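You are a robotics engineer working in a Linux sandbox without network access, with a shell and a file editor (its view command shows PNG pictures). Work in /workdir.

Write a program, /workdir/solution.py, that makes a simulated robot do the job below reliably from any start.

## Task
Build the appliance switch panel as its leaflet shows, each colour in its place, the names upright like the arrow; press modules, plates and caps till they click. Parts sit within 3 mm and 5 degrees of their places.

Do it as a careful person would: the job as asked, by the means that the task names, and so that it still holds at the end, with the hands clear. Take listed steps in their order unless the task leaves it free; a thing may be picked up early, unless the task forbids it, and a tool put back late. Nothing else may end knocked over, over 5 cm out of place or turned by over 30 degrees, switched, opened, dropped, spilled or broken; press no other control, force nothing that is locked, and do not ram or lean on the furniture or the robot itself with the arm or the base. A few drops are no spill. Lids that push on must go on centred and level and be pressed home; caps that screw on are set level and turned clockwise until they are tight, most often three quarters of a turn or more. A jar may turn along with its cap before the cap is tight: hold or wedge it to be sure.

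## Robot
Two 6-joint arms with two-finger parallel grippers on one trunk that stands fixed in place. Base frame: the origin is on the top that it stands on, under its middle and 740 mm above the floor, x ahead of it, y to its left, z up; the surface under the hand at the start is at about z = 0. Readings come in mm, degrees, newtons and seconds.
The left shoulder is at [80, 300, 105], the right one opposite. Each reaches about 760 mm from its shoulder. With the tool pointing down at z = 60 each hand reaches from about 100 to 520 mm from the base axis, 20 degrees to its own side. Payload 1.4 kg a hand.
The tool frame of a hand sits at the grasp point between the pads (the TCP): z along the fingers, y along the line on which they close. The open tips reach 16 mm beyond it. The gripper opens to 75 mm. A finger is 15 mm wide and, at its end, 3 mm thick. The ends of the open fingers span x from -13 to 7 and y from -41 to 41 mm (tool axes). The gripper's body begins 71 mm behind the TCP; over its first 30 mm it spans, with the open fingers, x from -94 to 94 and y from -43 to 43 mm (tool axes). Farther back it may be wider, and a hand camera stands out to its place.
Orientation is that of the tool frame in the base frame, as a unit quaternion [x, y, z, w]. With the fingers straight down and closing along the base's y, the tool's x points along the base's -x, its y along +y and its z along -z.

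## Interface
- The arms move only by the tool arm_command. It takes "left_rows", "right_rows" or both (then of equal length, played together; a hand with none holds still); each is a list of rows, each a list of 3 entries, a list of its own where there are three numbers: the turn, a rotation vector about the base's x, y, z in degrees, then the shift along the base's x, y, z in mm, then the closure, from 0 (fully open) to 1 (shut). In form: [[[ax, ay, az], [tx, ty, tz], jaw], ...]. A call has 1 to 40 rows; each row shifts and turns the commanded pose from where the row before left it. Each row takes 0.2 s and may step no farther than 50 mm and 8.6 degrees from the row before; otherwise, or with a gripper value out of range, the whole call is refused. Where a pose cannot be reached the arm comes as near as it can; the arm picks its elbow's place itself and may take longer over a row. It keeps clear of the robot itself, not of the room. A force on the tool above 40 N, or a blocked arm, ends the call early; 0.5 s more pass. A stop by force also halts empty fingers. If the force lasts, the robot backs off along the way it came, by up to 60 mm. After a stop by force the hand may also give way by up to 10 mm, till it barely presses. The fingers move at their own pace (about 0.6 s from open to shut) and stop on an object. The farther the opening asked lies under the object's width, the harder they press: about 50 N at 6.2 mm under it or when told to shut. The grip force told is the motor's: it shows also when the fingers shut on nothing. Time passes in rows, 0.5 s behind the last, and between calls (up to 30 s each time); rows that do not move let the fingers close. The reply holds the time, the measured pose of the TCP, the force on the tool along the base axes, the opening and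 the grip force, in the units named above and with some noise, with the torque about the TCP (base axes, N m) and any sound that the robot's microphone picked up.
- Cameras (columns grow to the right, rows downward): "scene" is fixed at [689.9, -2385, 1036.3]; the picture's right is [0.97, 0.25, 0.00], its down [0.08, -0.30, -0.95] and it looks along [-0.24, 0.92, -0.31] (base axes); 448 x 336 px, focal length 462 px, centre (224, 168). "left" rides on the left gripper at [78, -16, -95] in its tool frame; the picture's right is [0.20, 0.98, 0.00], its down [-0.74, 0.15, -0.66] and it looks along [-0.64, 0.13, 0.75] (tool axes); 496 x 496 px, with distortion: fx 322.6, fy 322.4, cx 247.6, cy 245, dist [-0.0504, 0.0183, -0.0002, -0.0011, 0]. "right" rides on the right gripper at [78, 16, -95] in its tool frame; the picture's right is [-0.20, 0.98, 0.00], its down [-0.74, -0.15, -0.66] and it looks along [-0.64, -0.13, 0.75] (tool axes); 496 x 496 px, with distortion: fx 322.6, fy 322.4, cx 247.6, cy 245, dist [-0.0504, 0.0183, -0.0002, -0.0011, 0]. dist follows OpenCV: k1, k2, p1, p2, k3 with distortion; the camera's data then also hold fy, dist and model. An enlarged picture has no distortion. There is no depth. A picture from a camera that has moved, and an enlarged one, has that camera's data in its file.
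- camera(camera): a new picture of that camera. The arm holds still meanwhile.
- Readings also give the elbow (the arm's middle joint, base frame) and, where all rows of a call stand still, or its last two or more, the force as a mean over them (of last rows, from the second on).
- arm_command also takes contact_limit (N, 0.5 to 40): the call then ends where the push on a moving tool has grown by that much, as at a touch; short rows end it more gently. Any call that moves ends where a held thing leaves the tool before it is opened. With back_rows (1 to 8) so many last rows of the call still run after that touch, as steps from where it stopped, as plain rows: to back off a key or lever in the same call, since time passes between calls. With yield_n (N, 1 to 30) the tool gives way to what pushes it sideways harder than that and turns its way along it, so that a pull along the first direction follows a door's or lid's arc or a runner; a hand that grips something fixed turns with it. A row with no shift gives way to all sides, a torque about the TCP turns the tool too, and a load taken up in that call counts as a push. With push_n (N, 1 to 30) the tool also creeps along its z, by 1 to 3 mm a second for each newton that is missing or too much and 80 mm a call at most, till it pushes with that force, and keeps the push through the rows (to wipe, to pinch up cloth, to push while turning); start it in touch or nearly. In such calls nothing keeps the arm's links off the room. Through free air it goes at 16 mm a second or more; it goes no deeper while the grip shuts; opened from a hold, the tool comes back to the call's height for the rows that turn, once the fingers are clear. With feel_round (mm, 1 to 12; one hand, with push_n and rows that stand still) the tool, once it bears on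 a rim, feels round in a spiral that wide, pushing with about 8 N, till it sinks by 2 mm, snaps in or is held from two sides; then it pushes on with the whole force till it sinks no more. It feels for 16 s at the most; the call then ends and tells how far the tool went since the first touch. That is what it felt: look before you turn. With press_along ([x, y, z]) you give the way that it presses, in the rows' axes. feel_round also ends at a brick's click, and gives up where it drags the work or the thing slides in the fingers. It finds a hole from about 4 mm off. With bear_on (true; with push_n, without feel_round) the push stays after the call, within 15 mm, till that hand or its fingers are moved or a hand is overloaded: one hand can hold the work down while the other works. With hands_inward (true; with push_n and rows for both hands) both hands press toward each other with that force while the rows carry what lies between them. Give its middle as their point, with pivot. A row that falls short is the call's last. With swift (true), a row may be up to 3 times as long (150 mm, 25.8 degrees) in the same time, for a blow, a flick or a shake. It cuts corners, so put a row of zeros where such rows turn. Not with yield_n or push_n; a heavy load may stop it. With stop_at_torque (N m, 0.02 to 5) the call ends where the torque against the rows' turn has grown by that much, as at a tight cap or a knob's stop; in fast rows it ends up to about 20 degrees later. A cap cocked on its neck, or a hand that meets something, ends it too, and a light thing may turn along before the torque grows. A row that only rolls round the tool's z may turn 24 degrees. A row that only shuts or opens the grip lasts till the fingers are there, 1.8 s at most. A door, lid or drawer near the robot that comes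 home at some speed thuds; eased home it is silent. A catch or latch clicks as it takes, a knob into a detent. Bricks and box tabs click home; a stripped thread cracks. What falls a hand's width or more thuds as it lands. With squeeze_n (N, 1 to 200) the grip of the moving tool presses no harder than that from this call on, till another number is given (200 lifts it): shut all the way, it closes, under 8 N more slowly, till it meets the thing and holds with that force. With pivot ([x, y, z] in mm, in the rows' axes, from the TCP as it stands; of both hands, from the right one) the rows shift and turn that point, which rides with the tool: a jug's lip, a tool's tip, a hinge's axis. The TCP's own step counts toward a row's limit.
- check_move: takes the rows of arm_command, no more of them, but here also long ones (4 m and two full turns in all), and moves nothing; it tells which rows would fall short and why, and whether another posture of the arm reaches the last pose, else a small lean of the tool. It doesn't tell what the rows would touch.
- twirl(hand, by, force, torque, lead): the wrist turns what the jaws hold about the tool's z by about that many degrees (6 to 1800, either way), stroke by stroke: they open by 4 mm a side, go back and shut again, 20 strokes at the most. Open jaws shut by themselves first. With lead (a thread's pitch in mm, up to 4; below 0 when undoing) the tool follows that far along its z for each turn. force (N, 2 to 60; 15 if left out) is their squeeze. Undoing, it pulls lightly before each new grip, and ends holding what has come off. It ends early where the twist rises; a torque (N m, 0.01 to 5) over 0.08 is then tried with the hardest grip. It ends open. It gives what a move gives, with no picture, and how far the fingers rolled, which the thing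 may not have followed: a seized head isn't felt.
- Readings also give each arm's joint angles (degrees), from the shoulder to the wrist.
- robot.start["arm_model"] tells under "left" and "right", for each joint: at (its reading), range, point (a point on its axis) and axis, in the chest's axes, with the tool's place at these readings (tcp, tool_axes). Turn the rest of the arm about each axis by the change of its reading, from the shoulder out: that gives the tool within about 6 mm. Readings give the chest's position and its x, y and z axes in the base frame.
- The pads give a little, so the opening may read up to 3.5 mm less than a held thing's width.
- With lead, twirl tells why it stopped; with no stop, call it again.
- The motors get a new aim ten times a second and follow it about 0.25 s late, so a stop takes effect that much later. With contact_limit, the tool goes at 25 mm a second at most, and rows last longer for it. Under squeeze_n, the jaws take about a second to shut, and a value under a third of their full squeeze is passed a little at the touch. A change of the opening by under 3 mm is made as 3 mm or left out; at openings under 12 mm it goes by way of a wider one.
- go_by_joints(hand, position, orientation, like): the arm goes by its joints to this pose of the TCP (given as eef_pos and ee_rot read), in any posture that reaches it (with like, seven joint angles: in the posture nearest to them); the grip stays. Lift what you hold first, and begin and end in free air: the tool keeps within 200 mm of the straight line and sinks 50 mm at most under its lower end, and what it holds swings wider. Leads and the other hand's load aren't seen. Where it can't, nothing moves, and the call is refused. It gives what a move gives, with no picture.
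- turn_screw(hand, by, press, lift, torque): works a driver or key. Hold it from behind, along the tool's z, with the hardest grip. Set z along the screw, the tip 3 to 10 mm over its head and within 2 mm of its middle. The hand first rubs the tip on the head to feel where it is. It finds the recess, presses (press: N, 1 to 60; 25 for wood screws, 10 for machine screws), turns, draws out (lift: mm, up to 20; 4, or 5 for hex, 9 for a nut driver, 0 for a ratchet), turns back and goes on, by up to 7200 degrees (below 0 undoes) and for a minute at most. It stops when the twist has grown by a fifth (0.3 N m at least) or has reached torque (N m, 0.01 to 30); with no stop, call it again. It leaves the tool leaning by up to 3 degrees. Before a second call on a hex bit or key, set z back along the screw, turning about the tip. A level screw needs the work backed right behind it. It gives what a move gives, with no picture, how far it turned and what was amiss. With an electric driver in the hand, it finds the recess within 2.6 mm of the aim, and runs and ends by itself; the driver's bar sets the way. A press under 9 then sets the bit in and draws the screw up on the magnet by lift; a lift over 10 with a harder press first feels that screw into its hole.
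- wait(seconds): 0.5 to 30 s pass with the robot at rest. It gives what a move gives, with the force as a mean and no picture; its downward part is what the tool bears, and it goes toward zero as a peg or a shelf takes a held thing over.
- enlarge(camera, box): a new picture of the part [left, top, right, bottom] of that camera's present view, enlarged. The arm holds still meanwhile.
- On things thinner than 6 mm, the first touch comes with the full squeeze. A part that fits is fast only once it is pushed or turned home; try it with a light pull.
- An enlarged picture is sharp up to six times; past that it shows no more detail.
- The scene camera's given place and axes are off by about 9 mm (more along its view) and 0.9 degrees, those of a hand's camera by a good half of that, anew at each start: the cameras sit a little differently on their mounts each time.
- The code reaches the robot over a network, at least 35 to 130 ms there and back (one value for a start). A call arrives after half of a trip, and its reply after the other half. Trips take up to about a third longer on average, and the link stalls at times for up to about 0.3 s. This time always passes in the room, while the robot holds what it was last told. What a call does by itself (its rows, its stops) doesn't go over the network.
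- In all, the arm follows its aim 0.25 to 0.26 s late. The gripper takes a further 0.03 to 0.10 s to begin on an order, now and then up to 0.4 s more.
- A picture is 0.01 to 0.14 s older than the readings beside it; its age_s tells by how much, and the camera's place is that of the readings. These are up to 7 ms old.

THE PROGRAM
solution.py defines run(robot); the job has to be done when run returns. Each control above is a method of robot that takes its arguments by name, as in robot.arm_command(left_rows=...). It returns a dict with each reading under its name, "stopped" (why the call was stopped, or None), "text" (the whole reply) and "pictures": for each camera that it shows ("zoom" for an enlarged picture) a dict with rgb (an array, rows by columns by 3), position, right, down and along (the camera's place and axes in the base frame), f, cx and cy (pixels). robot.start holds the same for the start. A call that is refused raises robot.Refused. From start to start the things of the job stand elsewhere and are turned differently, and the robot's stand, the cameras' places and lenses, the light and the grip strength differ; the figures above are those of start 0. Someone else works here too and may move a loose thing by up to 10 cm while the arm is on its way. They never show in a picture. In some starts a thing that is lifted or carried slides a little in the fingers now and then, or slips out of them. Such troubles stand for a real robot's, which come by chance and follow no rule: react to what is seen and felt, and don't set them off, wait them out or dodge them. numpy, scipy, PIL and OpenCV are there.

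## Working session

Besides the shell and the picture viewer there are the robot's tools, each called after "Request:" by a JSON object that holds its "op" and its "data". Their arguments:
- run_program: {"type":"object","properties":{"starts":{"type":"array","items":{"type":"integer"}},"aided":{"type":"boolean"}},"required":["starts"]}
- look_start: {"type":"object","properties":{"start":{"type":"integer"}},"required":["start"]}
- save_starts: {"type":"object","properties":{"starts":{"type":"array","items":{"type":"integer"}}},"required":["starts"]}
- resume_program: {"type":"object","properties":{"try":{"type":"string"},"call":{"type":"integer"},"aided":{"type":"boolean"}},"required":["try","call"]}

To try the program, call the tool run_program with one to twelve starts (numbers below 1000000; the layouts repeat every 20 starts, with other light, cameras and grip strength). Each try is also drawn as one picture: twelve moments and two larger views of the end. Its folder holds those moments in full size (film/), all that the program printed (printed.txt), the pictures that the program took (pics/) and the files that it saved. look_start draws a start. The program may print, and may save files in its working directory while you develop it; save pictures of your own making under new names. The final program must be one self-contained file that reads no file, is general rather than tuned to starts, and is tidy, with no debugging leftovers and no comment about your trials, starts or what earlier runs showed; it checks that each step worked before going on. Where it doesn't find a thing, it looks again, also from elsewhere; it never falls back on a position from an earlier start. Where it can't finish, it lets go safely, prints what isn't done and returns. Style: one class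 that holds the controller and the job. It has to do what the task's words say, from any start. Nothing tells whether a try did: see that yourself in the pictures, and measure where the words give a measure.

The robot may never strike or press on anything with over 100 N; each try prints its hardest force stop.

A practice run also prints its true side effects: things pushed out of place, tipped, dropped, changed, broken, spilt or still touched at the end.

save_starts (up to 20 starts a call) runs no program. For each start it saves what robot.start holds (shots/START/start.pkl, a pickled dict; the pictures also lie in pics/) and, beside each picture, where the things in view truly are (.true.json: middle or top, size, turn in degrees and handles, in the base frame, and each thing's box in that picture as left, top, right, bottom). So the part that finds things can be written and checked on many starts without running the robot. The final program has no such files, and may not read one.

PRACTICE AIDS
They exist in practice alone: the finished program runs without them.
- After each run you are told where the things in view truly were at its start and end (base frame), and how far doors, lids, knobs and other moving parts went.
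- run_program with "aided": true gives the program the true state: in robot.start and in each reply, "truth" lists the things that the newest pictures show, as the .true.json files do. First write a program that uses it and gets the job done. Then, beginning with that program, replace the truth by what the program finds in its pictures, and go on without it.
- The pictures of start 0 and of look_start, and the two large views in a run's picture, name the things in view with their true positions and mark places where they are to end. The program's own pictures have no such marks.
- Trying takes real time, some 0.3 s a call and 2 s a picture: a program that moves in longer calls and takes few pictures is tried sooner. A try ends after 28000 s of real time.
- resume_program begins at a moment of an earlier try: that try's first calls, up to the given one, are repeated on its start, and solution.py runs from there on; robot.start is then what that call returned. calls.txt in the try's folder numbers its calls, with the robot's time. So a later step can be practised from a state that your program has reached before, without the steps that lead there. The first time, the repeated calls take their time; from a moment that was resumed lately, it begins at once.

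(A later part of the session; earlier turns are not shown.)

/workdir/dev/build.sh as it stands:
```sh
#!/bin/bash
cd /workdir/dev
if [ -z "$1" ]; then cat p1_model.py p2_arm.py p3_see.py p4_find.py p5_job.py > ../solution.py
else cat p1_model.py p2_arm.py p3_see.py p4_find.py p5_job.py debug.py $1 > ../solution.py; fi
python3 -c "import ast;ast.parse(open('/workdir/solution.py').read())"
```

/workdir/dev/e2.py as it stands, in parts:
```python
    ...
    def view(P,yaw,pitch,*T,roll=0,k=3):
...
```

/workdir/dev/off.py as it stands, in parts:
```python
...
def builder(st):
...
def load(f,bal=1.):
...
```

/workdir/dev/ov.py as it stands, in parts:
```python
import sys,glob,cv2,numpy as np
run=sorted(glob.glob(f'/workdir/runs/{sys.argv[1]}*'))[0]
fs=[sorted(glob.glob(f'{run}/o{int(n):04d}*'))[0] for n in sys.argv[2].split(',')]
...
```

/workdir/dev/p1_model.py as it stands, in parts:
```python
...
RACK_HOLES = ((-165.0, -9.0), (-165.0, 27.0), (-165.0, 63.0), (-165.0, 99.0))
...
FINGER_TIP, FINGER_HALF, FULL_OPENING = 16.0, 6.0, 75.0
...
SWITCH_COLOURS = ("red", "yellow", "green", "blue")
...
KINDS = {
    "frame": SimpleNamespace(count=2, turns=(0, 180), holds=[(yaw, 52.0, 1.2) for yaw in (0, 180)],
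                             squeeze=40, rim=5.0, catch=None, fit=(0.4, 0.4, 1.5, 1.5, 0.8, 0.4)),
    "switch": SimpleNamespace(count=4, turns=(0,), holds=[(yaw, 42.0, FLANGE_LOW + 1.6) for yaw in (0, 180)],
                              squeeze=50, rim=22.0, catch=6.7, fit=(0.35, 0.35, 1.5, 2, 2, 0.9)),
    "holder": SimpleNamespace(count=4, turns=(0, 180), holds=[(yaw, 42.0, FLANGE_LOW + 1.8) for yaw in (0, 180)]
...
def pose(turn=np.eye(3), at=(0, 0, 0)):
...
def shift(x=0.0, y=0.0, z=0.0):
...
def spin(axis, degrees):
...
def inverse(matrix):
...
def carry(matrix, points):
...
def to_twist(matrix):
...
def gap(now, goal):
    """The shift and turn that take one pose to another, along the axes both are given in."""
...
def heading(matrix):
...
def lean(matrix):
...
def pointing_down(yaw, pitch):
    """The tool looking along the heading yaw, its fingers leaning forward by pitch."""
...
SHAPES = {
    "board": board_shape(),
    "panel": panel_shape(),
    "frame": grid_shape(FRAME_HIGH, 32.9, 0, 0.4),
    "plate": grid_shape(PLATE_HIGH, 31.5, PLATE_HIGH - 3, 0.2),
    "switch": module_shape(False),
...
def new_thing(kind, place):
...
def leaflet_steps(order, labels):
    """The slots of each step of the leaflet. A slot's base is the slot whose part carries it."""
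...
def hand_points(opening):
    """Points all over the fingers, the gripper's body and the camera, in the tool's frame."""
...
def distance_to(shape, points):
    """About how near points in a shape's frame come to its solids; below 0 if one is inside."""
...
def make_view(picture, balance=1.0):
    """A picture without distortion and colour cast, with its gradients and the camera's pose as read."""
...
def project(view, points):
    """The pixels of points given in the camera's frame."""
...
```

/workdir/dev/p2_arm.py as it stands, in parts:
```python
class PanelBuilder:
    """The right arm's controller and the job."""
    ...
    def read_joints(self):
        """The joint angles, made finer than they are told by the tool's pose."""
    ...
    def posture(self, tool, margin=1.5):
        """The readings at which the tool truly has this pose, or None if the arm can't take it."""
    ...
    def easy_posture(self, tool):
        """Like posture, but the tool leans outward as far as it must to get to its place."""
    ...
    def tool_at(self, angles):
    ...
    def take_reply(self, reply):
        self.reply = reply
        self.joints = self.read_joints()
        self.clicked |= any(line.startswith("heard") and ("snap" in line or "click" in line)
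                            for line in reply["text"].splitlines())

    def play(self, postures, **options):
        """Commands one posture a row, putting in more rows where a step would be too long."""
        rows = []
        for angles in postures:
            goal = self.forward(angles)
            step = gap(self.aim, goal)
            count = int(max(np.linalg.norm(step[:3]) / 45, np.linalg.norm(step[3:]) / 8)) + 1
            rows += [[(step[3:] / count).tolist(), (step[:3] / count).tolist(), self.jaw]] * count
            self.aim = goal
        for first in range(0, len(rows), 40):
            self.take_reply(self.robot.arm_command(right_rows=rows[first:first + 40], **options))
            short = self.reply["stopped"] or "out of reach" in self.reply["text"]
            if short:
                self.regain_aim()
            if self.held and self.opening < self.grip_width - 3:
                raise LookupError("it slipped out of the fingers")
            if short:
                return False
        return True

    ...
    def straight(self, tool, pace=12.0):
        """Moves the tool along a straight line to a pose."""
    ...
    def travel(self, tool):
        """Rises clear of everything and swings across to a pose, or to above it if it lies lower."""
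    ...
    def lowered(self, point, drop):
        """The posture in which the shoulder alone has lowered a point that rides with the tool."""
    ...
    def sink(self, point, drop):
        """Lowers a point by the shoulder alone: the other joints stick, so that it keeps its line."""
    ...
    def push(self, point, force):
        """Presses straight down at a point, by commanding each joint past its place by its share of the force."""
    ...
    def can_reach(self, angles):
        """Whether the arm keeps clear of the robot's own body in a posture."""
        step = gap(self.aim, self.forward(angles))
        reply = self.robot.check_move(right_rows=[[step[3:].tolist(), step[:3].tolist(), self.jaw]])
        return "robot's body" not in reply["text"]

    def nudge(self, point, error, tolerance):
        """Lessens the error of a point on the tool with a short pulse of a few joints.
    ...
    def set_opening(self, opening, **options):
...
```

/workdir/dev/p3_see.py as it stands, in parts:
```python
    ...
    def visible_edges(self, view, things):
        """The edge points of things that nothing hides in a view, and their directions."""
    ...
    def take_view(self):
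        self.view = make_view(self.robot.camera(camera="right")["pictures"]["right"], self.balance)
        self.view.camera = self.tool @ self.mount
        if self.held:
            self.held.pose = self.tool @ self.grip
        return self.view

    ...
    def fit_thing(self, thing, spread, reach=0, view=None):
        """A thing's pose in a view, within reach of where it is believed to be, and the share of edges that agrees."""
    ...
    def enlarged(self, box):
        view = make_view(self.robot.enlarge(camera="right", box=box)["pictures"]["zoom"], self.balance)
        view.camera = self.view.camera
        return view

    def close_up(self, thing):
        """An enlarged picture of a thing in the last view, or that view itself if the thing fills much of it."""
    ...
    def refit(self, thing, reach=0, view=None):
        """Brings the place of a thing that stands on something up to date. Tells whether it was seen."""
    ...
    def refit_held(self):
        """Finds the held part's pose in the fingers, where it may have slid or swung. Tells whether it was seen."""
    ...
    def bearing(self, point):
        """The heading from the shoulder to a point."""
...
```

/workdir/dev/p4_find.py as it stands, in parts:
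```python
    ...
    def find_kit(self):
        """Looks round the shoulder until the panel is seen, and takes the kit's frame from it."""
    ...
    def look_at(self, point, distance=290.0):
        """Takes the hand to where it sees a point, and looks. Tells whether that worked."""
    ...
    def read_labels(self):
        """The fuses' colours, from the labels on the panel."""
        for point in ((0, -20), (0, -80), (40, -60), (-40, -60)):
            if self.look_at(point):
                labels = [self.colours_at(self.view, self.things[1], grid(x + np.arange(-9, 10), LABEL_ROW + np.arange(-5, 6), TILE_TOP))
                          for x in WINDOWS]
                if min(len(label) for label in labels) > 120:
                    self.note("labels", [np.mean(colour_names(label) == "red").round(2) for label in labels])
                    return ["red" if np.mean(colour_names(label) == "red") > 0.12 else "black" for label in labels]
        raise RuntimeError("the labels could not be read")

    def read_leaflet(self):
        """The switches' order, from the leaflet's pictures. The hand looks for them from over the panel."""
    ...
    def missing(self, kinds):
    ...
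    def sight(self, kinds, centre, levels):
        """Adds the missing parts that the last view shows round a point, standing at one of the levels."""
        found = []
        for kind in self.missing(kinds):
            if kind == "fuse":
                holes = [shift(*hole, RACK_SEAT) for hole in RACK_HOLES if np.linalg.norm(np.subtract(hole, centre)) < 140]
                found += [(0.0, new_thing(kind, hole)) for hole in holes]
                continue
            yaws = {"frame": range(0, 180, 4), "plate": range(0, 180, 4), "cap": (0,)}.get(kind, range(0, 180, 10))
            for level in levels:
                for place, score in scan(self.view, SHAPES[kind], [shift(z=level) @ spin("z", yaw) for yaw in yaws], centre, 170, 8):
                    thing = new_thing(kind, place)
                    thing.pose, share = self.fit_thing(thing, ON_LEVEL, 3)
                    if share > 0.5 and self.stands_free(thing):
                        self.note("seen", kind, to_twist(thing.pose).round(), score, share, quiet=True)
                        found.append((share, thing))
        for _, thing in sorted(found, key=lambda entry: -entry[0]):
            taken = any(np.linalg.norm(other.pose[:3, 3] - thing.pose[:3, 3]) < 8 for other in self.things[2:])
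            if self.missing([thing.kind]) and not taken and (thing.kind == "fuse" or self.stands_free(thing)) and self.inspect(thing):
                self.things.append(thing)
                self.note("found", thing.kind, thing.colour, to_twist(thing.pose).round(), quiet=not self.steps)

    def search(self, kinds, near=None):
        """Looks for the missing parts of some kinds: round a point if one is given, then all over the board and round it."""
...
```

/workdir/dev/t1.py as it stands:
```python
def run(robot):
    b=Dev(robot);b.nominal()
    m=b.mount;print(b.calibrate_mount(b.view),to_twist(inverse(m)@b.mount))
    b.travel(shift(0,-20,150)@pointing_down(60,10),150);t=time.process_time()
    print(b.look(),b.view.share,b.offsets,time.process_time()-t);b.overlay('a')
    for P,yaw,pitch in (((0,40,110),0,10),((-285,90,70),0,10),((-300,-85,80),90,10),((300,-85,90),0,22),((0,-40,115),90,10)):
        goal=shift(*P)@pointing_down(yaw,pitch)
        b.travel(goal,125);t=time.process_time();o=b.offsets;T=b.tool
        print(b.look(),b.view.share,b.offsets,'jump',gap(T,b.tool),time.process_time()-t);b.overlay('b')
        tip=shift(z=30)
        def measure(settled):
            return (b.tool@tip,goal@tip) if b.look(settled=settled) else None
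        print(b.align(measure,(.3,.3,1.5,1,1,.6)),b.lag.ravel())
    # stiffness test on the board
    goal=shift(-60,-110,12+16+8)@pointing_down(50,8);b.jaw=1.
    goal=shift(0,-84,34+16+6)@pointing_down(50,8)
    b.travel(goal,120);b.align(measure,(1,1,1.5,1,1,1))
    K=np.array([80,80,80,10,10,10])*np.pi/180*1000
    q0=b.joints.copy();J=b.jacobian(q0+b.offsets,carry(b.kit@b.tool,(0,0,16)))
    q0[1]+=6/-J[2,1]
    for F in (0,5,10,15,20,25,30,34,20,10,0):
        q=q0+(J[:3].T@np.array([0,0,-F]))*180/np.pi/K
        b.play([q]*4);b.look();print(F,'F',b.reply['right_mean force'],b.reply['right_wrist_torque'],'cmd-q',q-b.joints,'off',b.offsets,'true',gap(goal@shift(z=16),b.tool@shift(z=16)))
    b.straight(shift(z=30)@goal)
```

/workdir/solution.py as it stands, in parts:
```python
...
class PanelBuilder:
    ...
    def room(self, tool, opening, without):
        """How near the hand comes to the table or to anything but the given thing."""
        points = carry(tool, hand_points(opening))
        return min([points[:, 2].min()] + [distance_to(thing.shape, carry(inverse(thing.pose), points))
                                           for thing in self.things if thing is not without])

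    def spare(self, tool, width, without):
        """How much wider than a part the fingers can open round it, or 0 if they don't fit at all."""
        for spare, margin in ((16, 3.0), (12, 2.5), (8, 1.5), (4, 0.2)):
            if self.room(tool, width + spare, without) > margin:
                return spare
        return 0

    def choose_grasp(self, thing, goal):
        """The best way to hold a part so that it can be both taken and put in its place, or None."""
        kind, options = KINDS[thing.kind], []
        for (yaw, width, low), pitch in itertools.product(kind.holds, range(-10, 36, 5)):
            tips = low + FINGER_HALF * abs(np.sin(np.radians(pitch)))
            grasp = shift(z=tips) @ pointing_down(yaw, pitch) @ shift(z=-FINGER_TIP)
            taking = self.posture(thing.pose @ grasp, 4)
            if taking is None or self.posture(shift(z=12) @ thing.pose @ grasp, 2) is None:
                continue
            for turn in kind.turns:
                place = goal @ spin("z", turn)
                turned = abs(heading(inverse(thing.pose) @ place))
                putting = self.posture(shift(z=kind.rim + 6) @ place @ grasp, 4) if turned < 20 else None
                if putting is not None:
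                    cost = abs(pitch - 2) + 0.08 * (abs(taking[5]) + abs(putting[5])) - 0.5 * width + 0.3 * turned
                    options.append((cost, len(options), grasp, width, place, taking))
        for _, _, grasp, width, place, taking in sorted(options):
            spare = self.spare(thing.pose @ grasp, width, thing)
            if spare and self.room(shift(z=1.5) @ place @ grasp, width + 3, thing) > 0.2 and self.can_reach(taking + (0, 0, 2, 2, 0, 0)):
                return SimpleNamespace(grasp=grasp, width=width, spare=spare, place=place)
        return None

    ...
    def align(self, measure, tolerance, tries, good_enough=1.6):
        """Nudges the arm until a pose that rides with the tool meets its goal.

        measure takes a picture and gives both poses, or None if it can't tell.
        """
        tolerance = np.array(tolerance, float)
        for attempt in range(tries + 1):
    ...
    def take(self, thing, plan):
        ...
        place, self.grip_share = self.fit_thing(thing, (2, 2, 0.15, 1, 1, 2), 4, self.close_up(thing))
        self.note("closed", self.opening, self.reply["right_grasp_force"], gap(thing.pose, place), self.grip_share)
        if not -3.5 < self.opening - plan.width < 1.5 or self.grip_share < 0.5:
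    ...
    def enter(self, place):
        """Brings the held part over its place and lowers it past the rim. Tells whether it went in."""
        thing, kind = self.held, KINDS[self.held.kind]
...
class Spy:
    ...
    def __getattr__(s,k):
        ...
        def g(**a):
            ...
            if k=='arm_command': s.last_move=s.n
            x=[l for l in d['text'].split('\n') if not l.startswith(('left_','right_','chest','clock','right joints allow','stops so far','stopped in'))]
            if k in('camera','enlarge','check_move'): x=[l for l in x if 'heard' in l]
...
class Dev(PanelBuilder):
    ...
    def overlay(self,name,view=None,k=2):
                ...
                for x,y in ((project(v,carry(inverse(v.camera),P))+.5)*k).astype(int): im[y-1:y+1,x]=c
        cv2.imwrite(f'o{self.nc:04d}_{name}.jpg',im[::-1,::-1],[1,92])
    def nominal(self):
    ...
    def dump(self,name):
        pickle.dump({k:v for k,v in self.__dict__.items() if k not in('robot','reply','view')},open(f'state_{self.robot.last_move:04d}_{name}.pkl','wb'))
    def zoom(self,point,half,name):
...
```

```bash
cd /workdir/dev && cat > p5_job.py <<'EOF'
    # ------------------------------------------------------------------ planning

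    def room(self, tool, opening, without):
        """How near the hand comes to the table or to anything but the given thing."""
        points = carry(tool, hand_points(opening))
        return min([points[:, 2].min()] + [distance_to(thing.shape, carry(inverse(thing.pose), points))
                                           for thing in self.things if thing is not without])

    def spare(self, tool, width, without):
        """How much wider than a part the fingers can open round it, or 0 if they don't fit at all."""
        for spare, margin in ((16, 3.0), (12, 2.5), (8, 1.5), (4, 0.2)):
            if self.room(tool, width + spare, without) > margin:
                return spare
        return 0

    def twist(self, tool):
        """About how far the wrist has to roll for a pose of the tool."""
        return abs(heading(spin("z", 180 - self.bearing(tool[:3, 3])) @ tool))

    def goal(self, slot):
        """Where a slot's part belongs, given where the part that carries it has come to sit."""
        return slot.base.thing.pose @ inverse(slot.base.place) @ slot.place if slot.base else slot.place

    def can_put(self, thing, tool, width):
        """Whether the hand can bring a part down to a pose of the tool, and let go of it there."""
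        return (self.posture(shift(z=KINDS[thing.kind].rim + 6) @ tool, 3) is not None
                and self.room(shift(z=1.5) @ tool, width + 3, thing) > 0.2)

    def choose_grasp(self, thing, goal):
        """The best way to hold a part so that it can be both taken and put in its place, or None."""
        kind, options = KINDS[thing.kind], []
        for (yaw, width, low), pitch, turn in itertools.product(kind.holds, range(-10, 41, 5), kind.turns):
            tips = low + FINGER_HALF * abs(np.sin(np.radians(pitch)))
            grasp, place = shift(z=tips) @ pointing_down(yaw, pitch) @ shift(z=-FINGER_TIP), goal @ spin("z", turn)
            cost = (abs(pitch - 2) + 0.08 * (self.twist(thing.pose @ grasp) + self.twist(place @ grasp)) - 0.5 * width
                    + 0.3 * abs(heading(inverse(thing.pose) @ place)))
            options.append(SimpleNamespace(cost=cost, grasp=grasp, width=width, turn=turn))
        for plan in sorted(options, key=lambda option: option.cost):
            tool = thing.pose @ plan.grasp
            taking = self.posture(tool, 4)
            if taking is None or self.posture(shift(z=12) @ tool, 2) is None:
                continue
            if self.can_put(thing, goal @ spin("z", plan.turn) @ plan.grasp, plan.width):
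                plan.spare = self.spare(tool, plan.width, thing)
                if plan.spare and self.can_reach(taking + (0, 0, 2, 2, 0, 0)):
                    return plan
        return None

    def choose_part(self, slot):
        """A loose part for a slot, and the way to hold it."""
        for searched in (False, True):
            for thing in self.things:
                if (thing.kind, thing.colour) == (slot.kind, slot.colour) and not thing.placed:
                    plan = self.choose_grasp(thing, self.goal(slot))
                    if plan:
                        return thing, plan
            if not searched:
                self.things = [thing for thing in self.things if thing.kind != slot.kind or thing.placed]
                self.search([slot.kind], slot.place[:3, 3])
        raise RuntimeError(f"no part within reach was found for the {slot.name}")

    # ------------------------------------------------------------------ handling

    def align(self, measure, tolerance, tries, good_enough=1.6):
        """Nudges the arm until a pose that rides with the tool meets its goal.

        measure takes a picture and gives both poses, or None if it can't tell.
        """
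        tolerance = np.array(tolerance, float)
        for attempt in range(tries + 1):
            poses = measure(attempt > 0)
            if poses is None:
                return False
            error = gap(*poses)
            self.trace(attempt, error)
            if np.abs(error / tolerance).max() < 1 + (good_enough - 1) * attempt / tries:
                return True
            if attempt < tries:
                self.nudge(poses[0][:3, 3], error, tolerance)
        return False

    def take(self, thing, plan):
        """Closes the fingers on a part. Tells whether they hold it."""
        tips = shift(z=FINGER_TIP)
        over = carry(thing.pose, thing.shape.corners)[:, 2].max() + 12 - (thing.pose @ plan.grasp @ tips)[2, 3]

        def measure(settled, rise):
            if not (self.look(thing, settled) and (settled or self.refit(thing, 6))):
                return None
            goal = shift(z=rise) @ thing.pose @ plan.grasp
            return self.tool @ tips, (self.tool_at(self.easy_posture(goal)) if rise else goal) @ tips

        self.jaw = 1 - min(plan.width + plan.spare, FULL_OPENING) / FULL_OPENING
        self.travel(thing.pose @ plan.grasp)
        if measure(False, over) is None:
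            return False
        self.straight(shift(z=over) @ thing.pose @ plan.grasp, 20.0)
        side = min(2.0, plan.spare / 6)
        if not self.align(lambda settled: measure(settled, over), (side, side, 4, 2.5, 2.5, 2), 12):
            return False
        self.straight(shift(z=1.5) @ thing.pose @ plan.grasp, 8.0)
        if not self.align(lambda settled: measure(settled, 0), (1.2, 1.2, 0.8, 2, 2, 2), 16, 2.0):
            return False
        self.set_opening(0, squeeze_n=KINDS[thing.kind].squeeze)
        self.look(thing)
        place, self.grip_share = self.fit_thing(thing, (2, 2, 0.15, 1, 1, 2), 4, self.close_up(thing))
        self.note("closed", self.opening, self.reply["right_grasp_force"], gap(thing.pose, place), self.grip_share, quiet=True)
        self.overlay("closed")
        if not -3.5 < self.opening - plan.width < 1.5 or self.grip_share < 0.5:
            self.set_opening(plan.width + plan.spare)
            return False
        thing.pose, self.held, self.grip, self.grip_width = place, thing, inverse(self.tool) @ place, self.opening
        return True

    def check_fit(self, slot):
        """Looks at the held part and at the part that is to carry it."""
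        if self.look():
            self.refit_held()
            if slot.base:
                self.refit(slot.base.thing, 0, self.close_up(slot.base.thing))

    def enter(self, slot, turn):
        """Brings the held part over its place and lowers it past the rim. Tells whether it went in."""
        thing, kind = self.held, KINDS[slot.kind]

        def above(height):
            return shift(z=kind.rim + height) @ self.goal(slot) @ spin("z", turn)

        def measure(settled):
            if not self.look(settled=settled):
                return None
            landed = self.tool_at(self.lowered(thing.pose[:3, 3], thing.pose[2, 3] - above(0)[2, 3])) @ self.grip
            landed[2, 3] = thing.pose[2, 3]
            return landed, above(4)

        self.straight(above(6) @ inverse(self.grip), 10.0)
        self.check_fit(slot)
        self.align(measure, (1.5, 1.5, 1.5, 0.8, 0.8, max(0.8, kind.fit[5])), 6)
        for _ in range(3):
            if not self.align(measure, kind.fit, 30, 2.0):
                return False
            grip = self.grip
            self.refit_held()
            if np.abs(to_twist(inverse(grip) @ self.grip) / kind.fit).max() < 1.5:
                break
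        self.overlay("hover")
        self.sink(thing.pose[:3, 3], thing.pose[2, 3] - above(-6)[2, 3])
        self.look()
        self.state("sunk", above(-kind.rim))
        if thing.pose[2, 3] > above(-2.5)[2, 3]:
            self.overlay("stalled")
        return thing.pose[2, 3] < above(-2.5)[2, 3]

    def press_home(self, slot):
        """Lowers a part that has entered its place, and presses it until it clicks if it has a latch."""
        thing, kind, seat = self.held, KINDS[slot.kind], slot.place[2, 3]
        self.clicked = False
        if thing.pose[2, 3] > seat + (kind.catch or 0) + 3:
            if kind.catch:
                self.straight(shift(z=seat + kind.catch - 1 - thing.pose[2, 3]) @ self.tool, 3.0)
            else:
                self.sink(thing.pose[:3, 3], thing.pose[2, 3] - seat - 1.5)
        for force in range(8, 37, 4) if kind.catch else ():
            self.push(carry(self.tool, (0, 0, FINGER_TIP)), force)
            if self.clicked:
                self.push(carry(self.tool, (0, 0, FINGER_TIP)), force)
                self.note("click", force, quiet=True)
                break
        self.look()
        self.state("pressed", slot.place)
        return self.clicked or not kind.catch

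    def let_go(self):
        """Opens the fingers as far as there is room, and draws them up."""
        thing, width = self.held, self.opening + 1
        thing.pose, self.held = self.tool @ self.grip, None
        self.play([self.joints] * 2)
        self.set_opening(width + max(3.5, min(12, self.spare(shift(z=4) @ self.tool, width, thing))))
        self.sink(self.tool[:3, 3], -8)
        self.straight(shift(z=18) @ self.tool)

    def sits(self, thing, slot):
        """Whether the last view shows a part in a slot's place."""
        thing.pose, view = self.goal(slot), self.close_up(thing)
        place, share = self.fit_thing(thing, (2, 2, 2, 1, 1, 2), 3, view)
        off = gap(thing.pose, place)
        self.note("sits", slot.name, off, share, quiet=share > 0.6 and np.abs(off[:3]).max() < 1.2)
        self.overlay("sits", view)
        if share > 0.5 and np.abs(off[:3]).max() < 2.0 and lean(place) < 4:
            self.refit(thing, 0, view)
            return True
        thing.pose = place
        return False

    def put(self, slot, plan):
        """Takes the held part to a slot, presses it home and lets go. Tells whether it sits there."""
        thing = self.held
        self.straight(shift(z=16) @ self.tool, 4.0)
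        self.look()
        self.refit_held()
        self.travel(self.goal(slot) @ spin("z", plan.turn) @ inverse(self.grip))
        self.check_fit(slot)
        self.overlay("arrived")
        if not any(self.enter(slot, plan.turn) for _ in range(4)):
            raise RuntimeError(f"the {slot.name} did not go in")
        if not self.press_home(slot):
            self.note("NO CLICK", slot.name)
        self.let_go()
        self.look(thing)
        return self.sits(thing, slot)

    # ------------------------------------------------------------------ the job

    def fill(self, slot):
        """Fetches a part for a slot and puts it in. A part that got away is searched for and taken anew."""
        for _ in range(6):
            thing, plan = self.choose_part(slot)
            self.note("part", slot.name, to_twist(thing.pose).round(), to_twist(inverse(pointing_down(0, 0)) @ plan.grasp).round(), plan.spare, plan.turn, quiet=True)
            try:
                if self.take(thing, plan) and self.put(slot, plan):
                    slot.thing, thing.placed = thing, True
                    self.dump("placed")
                    return
                self.note("MISSED", slot.name, to_twist(thing.pose).round())
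            except LookupError:
                self.note("SLIPPED", slot.name, (self.tool @ self.grip)[:3, 3].round())
                thing.pose, self.held = self.tool @ self.grip, None
                self.set_opening(FULL_OPENING)
                self.take_view()
            self.overlay("lost")
            self.things.remove(thing)
            self.dump("lost")
            self.search([thing.kind], thing.pose[:3, 3])
        raise RuntimeError(f"the {slot.name} kept getting away")

    def build(self):
        self.find_kit()
        labels = self.read_labels()
        self.steps = leaflet_steps(self.read_leaflet(), labels)
        self.search(KINDS)
        self.note("kit", [slot.name for slot in self.steps[1] + self.steps[4]], self.missing(KINDS), quiet=True)
        self.dump("surveyed")
        self.finish()

    def finish(self):
        for slot in itertools.chain(*self.steps):
            if not slot.thing:
                self.fill(slot)
        self.look_at((0, 0))
        self.overlay("end")


def run(robot):
    PanelBuilder(robot).build()
EOF
cat > debug.py <<'EOF'


import time,pickle,traceback
np.set_printoptions(precision=2,suppress=True,linewidth=220)
def log(line,quiet=False):
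    open('log.txt','a').write(line+'\n')
    if not quiet: print(line[:230])
class Spy:
    n=0;last_move=0;pics=0
    def __init__(s,r): s.r=r
    def __getattr__(s,k):
        f=getattr(s.r,k)
        if k in('start','Refused'): return f
        def g(**a):
            s.n+=1;d=f(**a)
            if k=='arm_command': s.last_move=s.n
            if k in('camera','enlarge'): s.pics+=1
            x=[l for l in d['text'].split('\n') if not l.startswith(('left_','right_','chest','clock','right joints allow','stops so far','stopped in'))]
            if k in('camera','enlarge','check_move'): x=[l for l in x if 'heard' in l]
            if x or d.get('stopped'): log(f"!! {s.n} {k} {d.get('clock')} {d.get('stopped')} {x}",k=='arm_command' and x==['heard: snap'] and not d.get('stopped'))
            return d
        return g
class Dev(PanelBuilder):
    verbose=False
    @property
    def nc(self): return self.robot.n
    @classmethod
    def restore(cls,robot,path):
        b=cls.__new__(cls);d=pickle.load(open('/workdir/runs/'+path,'rb'));b.__dict__.update(d);b.robot=Spy(robot);b.robot.n=int(path.split('state_')[1][:4]);b.reply=robot.start
        for t in b.things: t.shape=SHAPES[t.kind]
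        return b
    def __init__(self,robot): super().__init__(Spy(robot))
    def note(self,*a,quiet=False):
        log(' '.join(str(round(float(x),2) if isinstance(x,(float,np.floating)) else x) for x in (self.nc,)+a),quiet and not self.verbose)
    def trace(self, attempt, error):
        self.last=(attempt,error,round(self.view.share,2))
        if self.verbose: print("     al",*self.last)
    def align(self,*a,**k):
        self.last=();r=super().align(*a,**k);self.note('   align',r,*self.last,quiet=r or a[2]==6);return r
    def look(self,*a,**k):
        r=super().look(*a,**k)
        if self.view.share<0.56: self.note('look',r,self.view.share);self.overlay('badlook')
        return r
    def state(self,tag,goal):
        t=self.held;r=self.reply;place,share=self.fit_thing(t,(2,2,2,2,2,2),3)
        self.note(tag,t.kind,'off',gap(goal,t.pose),'fit',gap(goal,place),share,'F',r.get('right_mean force'),self.opening,quiet=True)
    def overlay(self,name,view=None,k=2):
        v=view or self.view;im=cv2.resize(v.rgb[...,::-1],None,fx=k,fy=k,interpolation=cv2.INTER_CUBIC)
        for things,c in (([t for t in self.things if t is not self.held],(0,255,0)),([self.held] if self.held else [],(255,0,255))):
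            if things:
                P,_=self.visible_edges(v,things)
                for x,y in ((project(v,carry(inverse(v.camera),P))+.5)*k).astype(int): im[y-1:y+1,x]=c
        cv2.imwrite(f'o{self.nc:04d}_{name}.jpg',im[::-1,::-1],[1,88])
    def nominal(self):
        self.kit=shift(357,-279,0)@spin('z',-45)
        def a(k,p,c=None): t=new_thing(k,p);t.colour=c;self.things.append(t)
        for y in (4,90): a('frame',shift(-285,y,20));a('plate',shift(285,y,20))
        for k in range(4):
            a('holder',shift(-160-60*k,-85,12));a('switch',shift(160+60*k,-85,12),('yellow','blue','red','green')[k])
            a('cap',shift(163.4,-22+43*k,12));a('fuse',shift(*RACK_HOLES[k],15.2),('black','red','red','black')[k])
    def dump(self,name):
        pickle.dump({k:v for k,v in self.__dict__.items() if k not in('robot','reply','view')},open(f'state_{self.robot.last_move:04d}_{name}.pkl','wb'))
    def report(self,f):
        t0=time.time()
        try: f()
        except Exception: log(traceback.format_exc(),True);print(traceback.format_exc()[-420:]);self.dump('error')
        log(f"END placed {sum(t.placed for t in self.things)} calls {self.nc} pics {self.robot.pics} clock {self.reply['clock']} real {time.time()-t0:.0f} cpu {time.process_time():.0f}")
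EOF
cat > full.py <<'EOF'
def run(robot):
    b=Dev(robot);b.report(b.build)
EOF
python3 - <<'EOF'
import re
s=open('/workdir/dev/p2_arm.py').read()
s=s.replace('''        self.reply = reply
        self.joints = self.read_joints()
        self.clicked |= any(line.startswith("heard") and ("snap" in line or "click" in line)
                            for line in reply["text"].splitlines())
''','''        self.reply = self.listen(reply)
        self.joints = self.read_joints()

    def listen(self, reply):
        self.clicked |= any(line.startswith("heard") and ("snap" in line or "click" in line)
                            for line in reply["text"].splitlines())
        return reply
''')
open('/workdir/dev/p2_arm.py','w').write(s)
s=open('/workdir/dev/p3_see.py').read()
s=s.replace('make_view(self.robot.camera(camera="right")["pictures"]','make_view(self.listen(self.robot.camera(camera="right"))["pictures"]')
s=s.replace('make_view(self.robot.enlarge(camera="right", box=box)["pictures"]','make_view(self.listen(self.robot.enlarge(camera="right", box=box))["pictures"]')
open('/workdir/dev/p3_see.py','w').write(s)
s=open('/workdir/dev/p4_find.py').read()
s=s.replace('quiet=not self.steps)','quiet=not any(other.placed for other in self.things))')
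s=s.replace('''for label in labels])
                    return''','''for label in labels], quiet=True)
                    return''')
open('/workdir/dev/p4_find.py','w').write(s)
EOF
cat > g9.py <<'EOF'
from off import *
import time
b=builder(14);b.can_reach=lambda a:True
b.steps=leaflet_steps(SWITCH_COLOURS,('red','black','red','black'))
for slot in itertools.chain(*b.steps):
    t0=time.time();t,p=b.choose_part(slot);print(slot.name,t.pose[:2,3],to_twist(inverse(pointing_down(0,0))@p.grasp).round(),p.spare,p.turn,round(time.time()-t0,1))
    t.pose=b.goal(slot);t.placed=True;slot.thing=t
EOF
python3 g9.py; rm -f log.txt
```

```text
frame 1 [-285.    4.] [ -0.   0. -17.   0.   0.   0.] 16 0 0.0
frame 2 [-285.   90.] [ -0.   0. -17.   0.   0.   0.] 16 0 0.0
blue switch 4 [220. -85.] [ -0.   0. -40.   0.   0.   0.] 16 0 0.0
green switch 3 [340. -85.] [  7.   0. -41.   0. -25.   0.] 16 0 0.1
yellow switch 2 [160. -85.] [ -0.   0. -40.   0.   0.   0.] 16 0 0.0
red switch 1 [280. -85.] [  4.   0. -41.   0. -15.   0.] 16 0 0.1
holder 4 [-160.  -85.] [ -0.   0. -40.   0.   0.   0.] 16 0 0.0
holder 3 [-220.  -85.] [ -0.   0. -40.   0.   0.   0.] 16 0 0.0
holder 2 [-280.  -85.] [ -0.   0. -40.   0.   0.   0.] 16 0 0.0
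holder 1 [-340.  -85.] [ -0.  -0. -48.  -0.   0. -90.] 16 0 0.0
plate 1 [285.   4.] [  5.   0. -20.   0. -20.   0.] 16 0 0.1
plate 2 [285.  90.] [  8.   0. -20.   0. -30.   0.] 16 0 0.1
black fuse 4 [-165.   -9.] [ -0.  -0. -34.  -0.   0. -60.] 16 0 0.2
red fuse 3 [-165.   27.] [ -0.  -0. -34.  -0.   0. -60.] 16 0 0.2
black fuse 2 [-165.   99.] [ -0.  -0. -34.  -0.   0. -60.] 16 0 0.2
red fuse 1 [-165.   63.] [ -0.  -0. -34.  -0.   0. -60.] 16 0 0.2
cap 4 [163.4 -22. ] [ -0.  -0. -23.  -0.   0. -30.] 16 0 0.2
cap 3 [163.4  21. ] [ -0.  -0. -23.  -0.   0. -30.] 16 0 0.2
cap 2 [163.4  64. ] [  1.  -1. -23.  -1.  -5. -30.] 16 0 0.2
cap 1 [163.4 107. ] [ -0.  -3. -24.  -8.  -8. -90.] 16 0 0.4
```

```bash
cd /workdir && dev/build.sh full.py
```

```text
(no output)
```

Request:
{"op": "run_program", "data": {"starts": [200,203,207]}}

```text
start 200: the program ran to its end; ended at 449 s after 419 calls; force stops 0; side effects: none; picture: runs/022_start200/film.png
truly, at the start (base frame, mm): grid frame middle [219.0, -14.0, 24.0], turned -45.0 degrees; grid frame middle [158.0, -75.0, 24.0], turned -45.0 degrees; front plate middle [622.0, -417.0, 26.0], turned -45.0 degrees; front plate middle [561.0, -478.0, 26.0], turned -45.0 degrees; red switch module middle [495.0, -537.0, 31.0], turned -45.0 degrees; fuse holder middle [184.0, -226.0, 31.0], turned -45.0 degrees; yellow switch module middle [410.0, -453.0, 31.0], turned -45.0 degrees; fuse holder middle [141.0, -184.0, 31.0], turned -45.0 degrees; green switch module middle [537.0, -580.0, 31.0], turned -45.0 degrees; fuse holder middle [99.0, -141.0, 31.0], turned -45.0 degrees; blue switch module middle [453.0, -495.0, 31.0], turned -45.0 degrees; fuse holder middle [57.0, -99.0, 31.0],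 turned -45.0 degrees; tiled switch panel middle [357.0, -279.0, 42.0], turned -45.0 degrees; switch panel leaflet middle [536.0, -90.0, 133.0], turned -48.0 degrees; switch kit board middle [357.0, -279.0, 13.0], turned -45.0 degrees
truly, at the end (base frame, mm): grid frame middle [328.0, -307.0, 70.0], turned -45.0 degrees; grid frame middle [385.0, -251.0, 70.0], turned -45.0 degrees; front plate middle [622.0, -417.0, 26.0], turned -45.0 degrees; front plate middle [561.0, -478.0, 26.0], turned -45.0 degrees; red switch module middle [495.0, -537.0, 31.0], turned -45.0 degrees; fuse holder middle [184.0, -226.0, 31.0], turned -45.0 degrees; yellow switch module middle [375.0, -242.0, 70.0], turned -45.0 degrees; fuse holder middle [141.0, -184.0, 31.0], turned -45.0 degrees; green switch module middle [395.0, -261.0, 70.0], turned -46.0 degrees; fuse holder middle [99.0, -141.0, 31.0], turned -45.0 degrees; blue switch module middle [415.0, -281.0, 70.0], turned -45.0 degrees; tiled switch panel middle [357.0, -279.0, 42.0], turned -45.0 degrees; switch kit board middle [357.0, -279.0, 13.0], turned -45.0 degrees; blue t-shirt middle [877.0, -427.0, 44.0], its own corners (two of the hem, then the upper outer ends) [[938.0, -355.0, 4.0], [883.0, -448.0, 2.0], [843.0, -279.0, 12.0], [968.0, -421.0, 1.0]], the middle of its top edge [777.0, -483.0, 4.0], 12% lying open; switch panel leaflet middle [536.0, -90.0, 133.0], turned -48.0 degrees
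23 refit frame [-0.43 -0.72 -0.   -0.    0.    0.  ] 0.54
171 refit frame [ 0.04 -0.01  0.    0.   -0.   -0.02] 0.59
272 refit switch [ 0.35  0.13  0.   -0.    0.   -0.73] 0.59
329 refit frame [ 0.02 -0.13 -0.    0.    0.   -0.15] 0.56
349 refit frame [ 0.    0.08 -0.    0.    0.    0.11] 0.6
419    align False 16 [ 3.53  1.15  6.75  0.14 -0.98  0.14] 0.89
419 MISSED red switch 1 [280. -85.  12.  -0.  -0.   0.]
n.py", line 1465, in report
    try: f()
         ~^^
  File "solution.py", line 1389, in build
    self.finish()
    ~~~~~~~~~~~^^
  File "solution.py", line 1394, in finish
    self.fill(slot)
    ~~~~~~~~~^^^^^^
  File "solution.py", line 1377, in fill
    self.things.remove(thing)
    ~~~~~~~~~~~~~~~~~~^^^^^^^
ValueError: The truth value of an array with more than one element is ambiguous. Use a.any() or a.all()

END placed 5 calls 419 pics 220 clock 448.9 real 761 cpu 99

start 203: the program ran to its end; ended at 598 s after 515 calls; force stops 0; side effects: none; picture: runs/022_start203/film.png
truly, at the start (base frame, mm): grid frame middle [219.0, -14.0, 24.0], turned -45.0 degrees; grid frame middle [158.0, -75.0, 24.0], turned -45.0 degrees; front plate middle [622.0, -417.0, 26.0], turned -45.0 degrees; front plate middle [561.0, -478.0, 26.0], turned -45.0 degrees; red switch module middle [495.0, -537.0, 31.0], turned -45.0 degrees; fuse holder middle [184.0, -226.0, 31.0], turned -45.0 degrees; fuse cap middle [457.0, -410.0, 20.0], turned -45.0 degrees; yellow switch module middle [410.0, -453.0, 31.0], turned -45.0 degrees; fuse holder middle [141.0, -184.0, 31.0], turned -45.0 degrees; fuse cap middle [487.0, -380.0, 20.0], turned -45.0 degrees; green switch module middle [537.0, -580.0, 31.0], turned -45.0 degrees; fuse holder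 middle [99.0, -141.0, 31.0], turned -45.0 degrees; blue switch module middle [453.0, -495.0, 31.0], turned -45.0 degrees; fuse holder middle [57.0, -99.0, 31.0], turned -45.0 degrees; switch panel leaflet middle [500.0, -54.0, 133.0], turned -45.0 degrees; tiled switch panel middle [357.0, -279.0, 42.0], turned -45.0 degrees
truly, at the end (base frame, mm): grid frame middle [329.0, -308.0, 70.0], turned -45.0 degrees; grid frame middle [385.0, -251.0, 70.0], turned -45.0 degrees; red three amp fuse middle [260.0, -144.0, 28.0], turned -45.0 degrees; black five amp fuse middle [234.0, -169.0, 28.0], turned -45.0 degrees; front plate middle [622.0, -417.0, 26.0], turned -45.0 degrees; front plate middle [561.0, -478.0, 26.0], turned -45.0 degrees; red switch module middle [356.0, -222.0, 70.0], turned -45.0 degrees; fuse holder middle [148.0, -173.0, 31.0], turned -45.0 degrees; fuse cap middle [457.0, -410.0, 20.0], turned -45.0 degrees; yellow switch module middle [375.0, -241.0, 71.0], turned -45.0 degrees; fuse holder middle [358.0, -338.0, 71.0], turned -45.0 degrees; fuse cap middle [487.0, -380.0, 20.0], turned -45.0 degrees; green switch module middle [395.0, -261.0, 71.0], turned -45.0 degrees; fuse holder middle [319.0, -298.0, 70.0], turned -45.0 degrees; blue switch module middle [415.0, -281.0, 71.0], turned -45.0 degrees; fuse holder middle [338.0, -318.0, 71.0], turned -45.0 degrees
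24 refit frame [-0.78  0.02 -0.    0.   -0.   -0.58] 0.52
!! 55 arm_command 73.7 stopped in row 5 (right hand): the held thing left the tool; the commanded pose is now the measured one []
55 SLIPPED frame 1 [-284.   84.   76.]
190 refit switch [ 0.76  0.15  0.    0.   -0.   -0.25] 0.62
515 refit holder [ 6.96  5.79  0.   -0.    0.   -0.44] 0.19
515    align False
515 MISSED holder 1 [-160.  -85.   12.    0.    0.   -0.]
n.py", line 1465, in report
    try: f()
         ~^^
  File "solution.py", line 1389, in build
    self.finish()
    ~~~~~~~~~~~^^
  File "solution.py", line 1394, in finish
    self.fill(slot)
    ~~~~~~~~~^^^^^^
  File "solution.py", line 1377, in fill
    self.things.remove(thing)
    ~~~~~~~~~~~~~~~~~~^^^^^^^
ValueError: The truth value of an array with more than one element is ambiguous. Use a.any() or a.all()

END placed 9 calls 515 pics 250 clock 598.0 real 938 cpu 115

start 207: the program ran to its end; ended at 239 s after 213 calls; force stops 0; side effects: none; picture: runs/022_start207/film.png
truly, at the start (base frame, mm): grid frame middle [219.0, -14.0, 24.0], turned -45.0 degrees; grid frame middle [158.0, -75.0, 24.0], turned -45.0 degrees; front plate middle [622.0, -417.0, 26.0], turned -45.0 degrees; front plate middle [561.0, -478.0, 26.0], turned -45.0 degrees; red switch module middle [495.0, -537.0, 31.0], turned -45.0 degrees; fuse holder middle [184.0, -226.0, 31.0], turned -45.0 degrees; yellow switch module middle [410.0, -453.0, 31.0], turned -45.0 degrees; fuse holder middle [141.0, -184.0, 31.0], turned -45.0 degrees; green switch module middle [537.0, -580.0, 31.0], turned -45.0 degrees; fuse holder middle [99.0, -141.0, 31.0], turned -45.0 degrees; blue switch module middle [453.0, -495.0, 31.0], turned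 -45.0 degrees; fuse holder middle [57.0, -99.0, 31.0], turned -45.0 degrees; fuse cap middle [548.0, -319.0, 20.0], turned -45.0 degrees; tiled switch panel middle [357.0, -279.0, 42.0], turned -45.0 degrees; switch kit board middle [357.0, -279.0, 13.0], turned -45.0 degrees; switch panel leaflet middle [560.0, -94.0, 133.0], turned -45.0 degrees
truly, at the end (base frame, mm): grid frame middle [385.0, -251.0, 70.0], turned -45.0 degrees; grid frame middle [329.0, -307.0, 70.0], turned -45.0 degrees; front plate middle [622.0, -417.0, 26.0], turned -45.0 degrees; front plate middle [561.0, -478.0, 26.0], turned -45.0 degrees; red switch module middle [495.0, -537.0, 31.0], turned -45.0 degrees; fuse holder middle [184.0, -226.0, 31.0], turned -45.0 degrees; yellow switch module middle [410.0, -453.0, 31.0], turned -45.0 degrees; fuse cap middle [487.0, -380.0, 20.0], turned -45.0 degrees; green switch module middle [537.0, -580.0, 31.0], turned -45.0 degrees; fuse cap middle [518.0, -349.0, 20.0], turned -45.0 degrees; blue switch module middle [415.0, -281.0, 71.0], turned -45.0 degrees; fuse holder middle [57.0, -99.0, 31.0], turned -45.0 degrees; tiled switch panel middle [357.0, -279.0, 42.0], turned -45.0 degrees; switch kit board middle [357.0, -279.0, 13.0], turned -45.0 degrees; blue t-shirt middle [877.0, -427.0, 44.0], its own corners (two of the hem, then the upper outer ends) [[938.0, -355.0, 4.0], [883.0, -448.0, 2.0], [843.0, -279.0, 12.0], [968.0, -421.0, 1.0]], the middle of its top edge [777.0, -483.0, 4.0], 12% lying open; switch panel leaflet middle [560.0, -94.0, 133.0], turned -45.0 degrees
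22 refit frame [-0.98  0.16  0.    0.   -0.   -0.03] 0.62
167 sits blue switch 4 [ 0.8   0.24  1.37 -0.99 -0.12  0.47] 0.76
167 refit switch [1.03 0.52 0.   0.   0.   0.82] 0.57
213    align False 16 [-0.94 -0.13 -3.08 -0.84 -0.34  0.04] 0.69
213 MISSED green switch 3 [338. -86.  12.  -0.   0.  -0.]
n.py", line 1465, in report
    try: f()
         ~^^
  File "solution.py", line 1389, in build
    self.finish()
    ~~~~~~~~~~~^^
  File "solution.py", line 1394, in finish
    self.fill(slot)
    ~~~~~~~~~^^^^^^
  File "solution.py", line 1377, in fill
    self.things.remove(thing)
    ~~~~~~~~~~~~~~~~~~^^^^^^^
ValueError: The truth value of an array with more than one element is ambiguous. Use a.any() or a.all()

END placed 3 calls 213 pics 112 clock 239.4 real 344 cpu 58
```

```bash
cd /workdir && ls runs | tail -4 && tail -32 runs/022_start200/log.txt | cut -c1-170 | grep -v "^ \|^Trace" ; echo; grep -n "" runs/022_start207/log.txt | tail -30 | cut -c1-170| grep -v ": "; ls runs/022_start200 | head -80 | tr '\n' ' '; head -c 1500 runs/022_start200/calls.txt; tail -n 12 runs/022_start200/calls.txt | cut -c1-300
```

```text
021_start136
022_start200
022_start203
022_start207
352    align True 1 [-0.3  -0.43 -0.08  0.23 -0.01  0.07] 0.73
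357    align True 2 [-0.23 -0.35 -0.04  0.22 -0.04  0.06] 0.73
358 held [-0.03 -0.12  0.01 -0.23  0.04 -0.09] 0.69 0.69 41.0
360 sunk switch off [-0.41 -0.44 19.29 -0.61  0.55 -0.07] fit [-0.65 -0.52 19.12 -0.48  1.02 -0.08] 0.81 F None 41.0
!! 365 arm_command 397.5 None ['heard: snap']
366 click 20
367 pressed switch off [ 0.09 -0.58  0.23 -0.17 -0.39 -0.14] fit [-0.21 -0.68 -0.15 -0.07  0.45 -0.11] 0.77 F [2.49, -0.21, 20.67] 41.0
373 sits yellow switch 2 [-0.71 -0.26  0.27  0.1   0.95 -0.06] 0.76
373 refit switch [-0.23 -0.33  0.    0.    0.    0.01] 0.73
374 part red switch 1 [279. -85.  12.   0.  -0.  -0.] [  4.   0. -41.   0. -15.   0.] 16 0
377 refit switch [ 0.48 -0.13 -0.   -0.   -0.    0.25] 0.83
379 refit switch [-0.02 -0.03  0.   -0.   -0.    0.01] 0.82
385    align True 3 [ 2.08  0.19 -0.46 -0.49  0.31 -0.09] 0.77
387 refit switch [ 0.07  0.05  0.   -0.   -0.   -0.  ] 0.82
419    align False 16 [ 3.53  1.15  6.75  0.14 -0.98  0.14] 0.89
419 MISSED red switch 1 [280. -85.  12.  -0.  -0.   0.]
ValueError: The truth value of an array with more than one element is ambiguous. Use a.any() or a.all()

END placed 5 calls 419 pics 220 clock 448.9 real 761 cpu 99

150:152 held [ 0.03  0.04 -0.04  0.1  -0.02 -0.  ] 0.76 0.77 40.9
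151:154 sunk switch off [-0.33 -0.27 17.02 -0.98  1.35  0.02] fit [-0.43 -0.54 17.   -1.45  1.35 -0.38] 0.8 F None 40.9
153:160 click 20
154:161 pressed switch off [-0.27 -0.53  0.97 -1.89  1.96 -0.04] fit [-0.16 -0.68  1.06 -2.13  1.43 -0.33] 0.8 F [-2.38, 0.06, 17.59] 40.9
155:167 sits blue switch 4 [ 0.8   0.24  1.37 -0.99 -0.12  0.47] 0.76
156:167 refit switch [1.03 0.52 0.   0.   0.   0.82] 0.57
157:168 part green switch 3 [339. -86.  12.   0.   0.  -0.] [  8.   0. -41.   0. -30.   0.] 16 0
158:171 refit switch [ 1.52  0.57  0.   -0.    0.    0.9 ] 0.77
159:173 refit switch [-0.64 -0.25 -0.   -0.   -0.   -0.17] 0.76
160:179    align True 3 [ 0.94  0.68 -3.2  -0.36 -0.36 -0.14] 0.79
161:181 refit switch [-1.3  -0.41 -0.    0.   -0.   -0.78] 0.72
162:213    align False 16 [-0.94 -0.13 -3.08 -0.84 -0.34  0.04] 0.69
163:213 MISSED green switch 3 [338. -86.  12.  -0.   0.  -0.]
164:Traceback (most recent call last):
178:
179:END placed 3 calls 213 pics 112 clock 239.4 real 344 cpu 58
calls.txt film film.png log.txt o0010_search.jpg o0021_search.jpg o0025_search.jpg o0032_search.jpg o0038_search.jpg o0040_search.jpg o0054_closed.jpg o0059_arrived.jpg o0077_hover.jpg o0085_sits.jpg o0099_closed.jpg o0104_arrived.jpg o0118_hover.jpg o0126_sits.jpg o0147_closed.jpg o0154_arrived.jpg o0166_hover.jpg o0168_stalled.jpg o0194_hover.jpg o0209_sits.jpg o0236_closed.jpg o0243_arrived.jpg o0257_hover.jpg o0272_sits.jpg o0289_closed.jpg o0296_arrived.jpg o0314_hover.jpg o0316_stalled.jpg o0324_hover.jpg o0326_stalled.jpg o0344_hover.jpg o0346_stalled.jpg o0358_hover.jpg o0373_sits.jpg o0419_lost.jpg pics printed.txt solution.py state_0039_surveyed.pkl state_0084_placed.pkl state_0125_placed.pkl state_0207_placed.pkl state_0270_placed.pkl state_0371_placed.pkl state_0418_error.pkl 1 2.8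 s arm_command
2 7.8 s arm_command
3 7.9 s camera
4 10.6 s arm_command
5 10.6 s camera
6 13.5 s arm_command
7 13.6 s camera
8 14.0 s enlarge
9 17.1 s arm_command
10 17.2 s camera
11 24.1 s enlarge
12 24.4 s enlarge
13 24.7 s enlarge
14 25.1 s enlarge
15 25.4 s enlarge
16 25.7 s enlarge
17 26.1 s enlarge
18 26.4 s enlarge
19 26.7 s enlarge
20 28.9 s arm_command
21 29.0 s camera
22 33.8 s enlarge
23 34.0 s enlarge
24 39.6 s arm_command
25 39.7 s camera
26 43.4 s enlarge
27 43.8 s enlarge
28 44.1 s enlarge
29 44.4 s enlarge
30 44.6 s enlarge
31 46.4 s arm_command
32 46.5 s camera
33 49.3 s enlarge
34 49.6 s enlarge
35 49.9 s enlarge
36 50.4 s enlarge
37 53.5 s arm_command
38 53.6 s camera
39 59.6 s arm_command
40 59.7 s camera
41 60.9 s enlarge
42 61.3 s check_move
43 68.3 s arm_command
44 68.3 s camera
45 70.7 s arm_command
46 70.7 s camera
47 72.5 s arm_command
48 72.6 s camera
49 74.3 s arm_command
50 74.3 s camera
51 76.0 s arm_command
52 76.1 s camera
53 78.1 s arm_command
54 78.2 s camera
55 80.8 s arm_command
56 80.9 s camera
57 83.5 s arm_command
58 87.6 s arm_command
59 87.8 s camera
60 90.9 s arm_command
61 90.9 s camera
62 91.4 s camera
63 93.0 s arm_command
64 93.1 s camera
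65 94.7 s arm_command
66 94.8 s camera
67 95.1 s camera
68 96.8 s arm_command
69 96.9 s camera
70 98.5 s arm_command
71 98.6 s camera
72 100.2 s arm_command
73 100.2 s camera
74 101.9 s arm_command
75 102.0 s camera
76 103.6 s arm_command
77 103.7 s camera
78 106.0 s arm_command
79 106.1 s ca408 440.5 s arm_command
409 440.6 s camera
410 442.2 s arm_command
411 442.2 s camera
412 443.9 s arm_command
413 443.9 s camera
414 445.6 s arm_command
415 445.6 s camera
416 447.2 s arm_command
417 447.3 s camera
418 448.9 s arm_command
419 449.0 s camera
```

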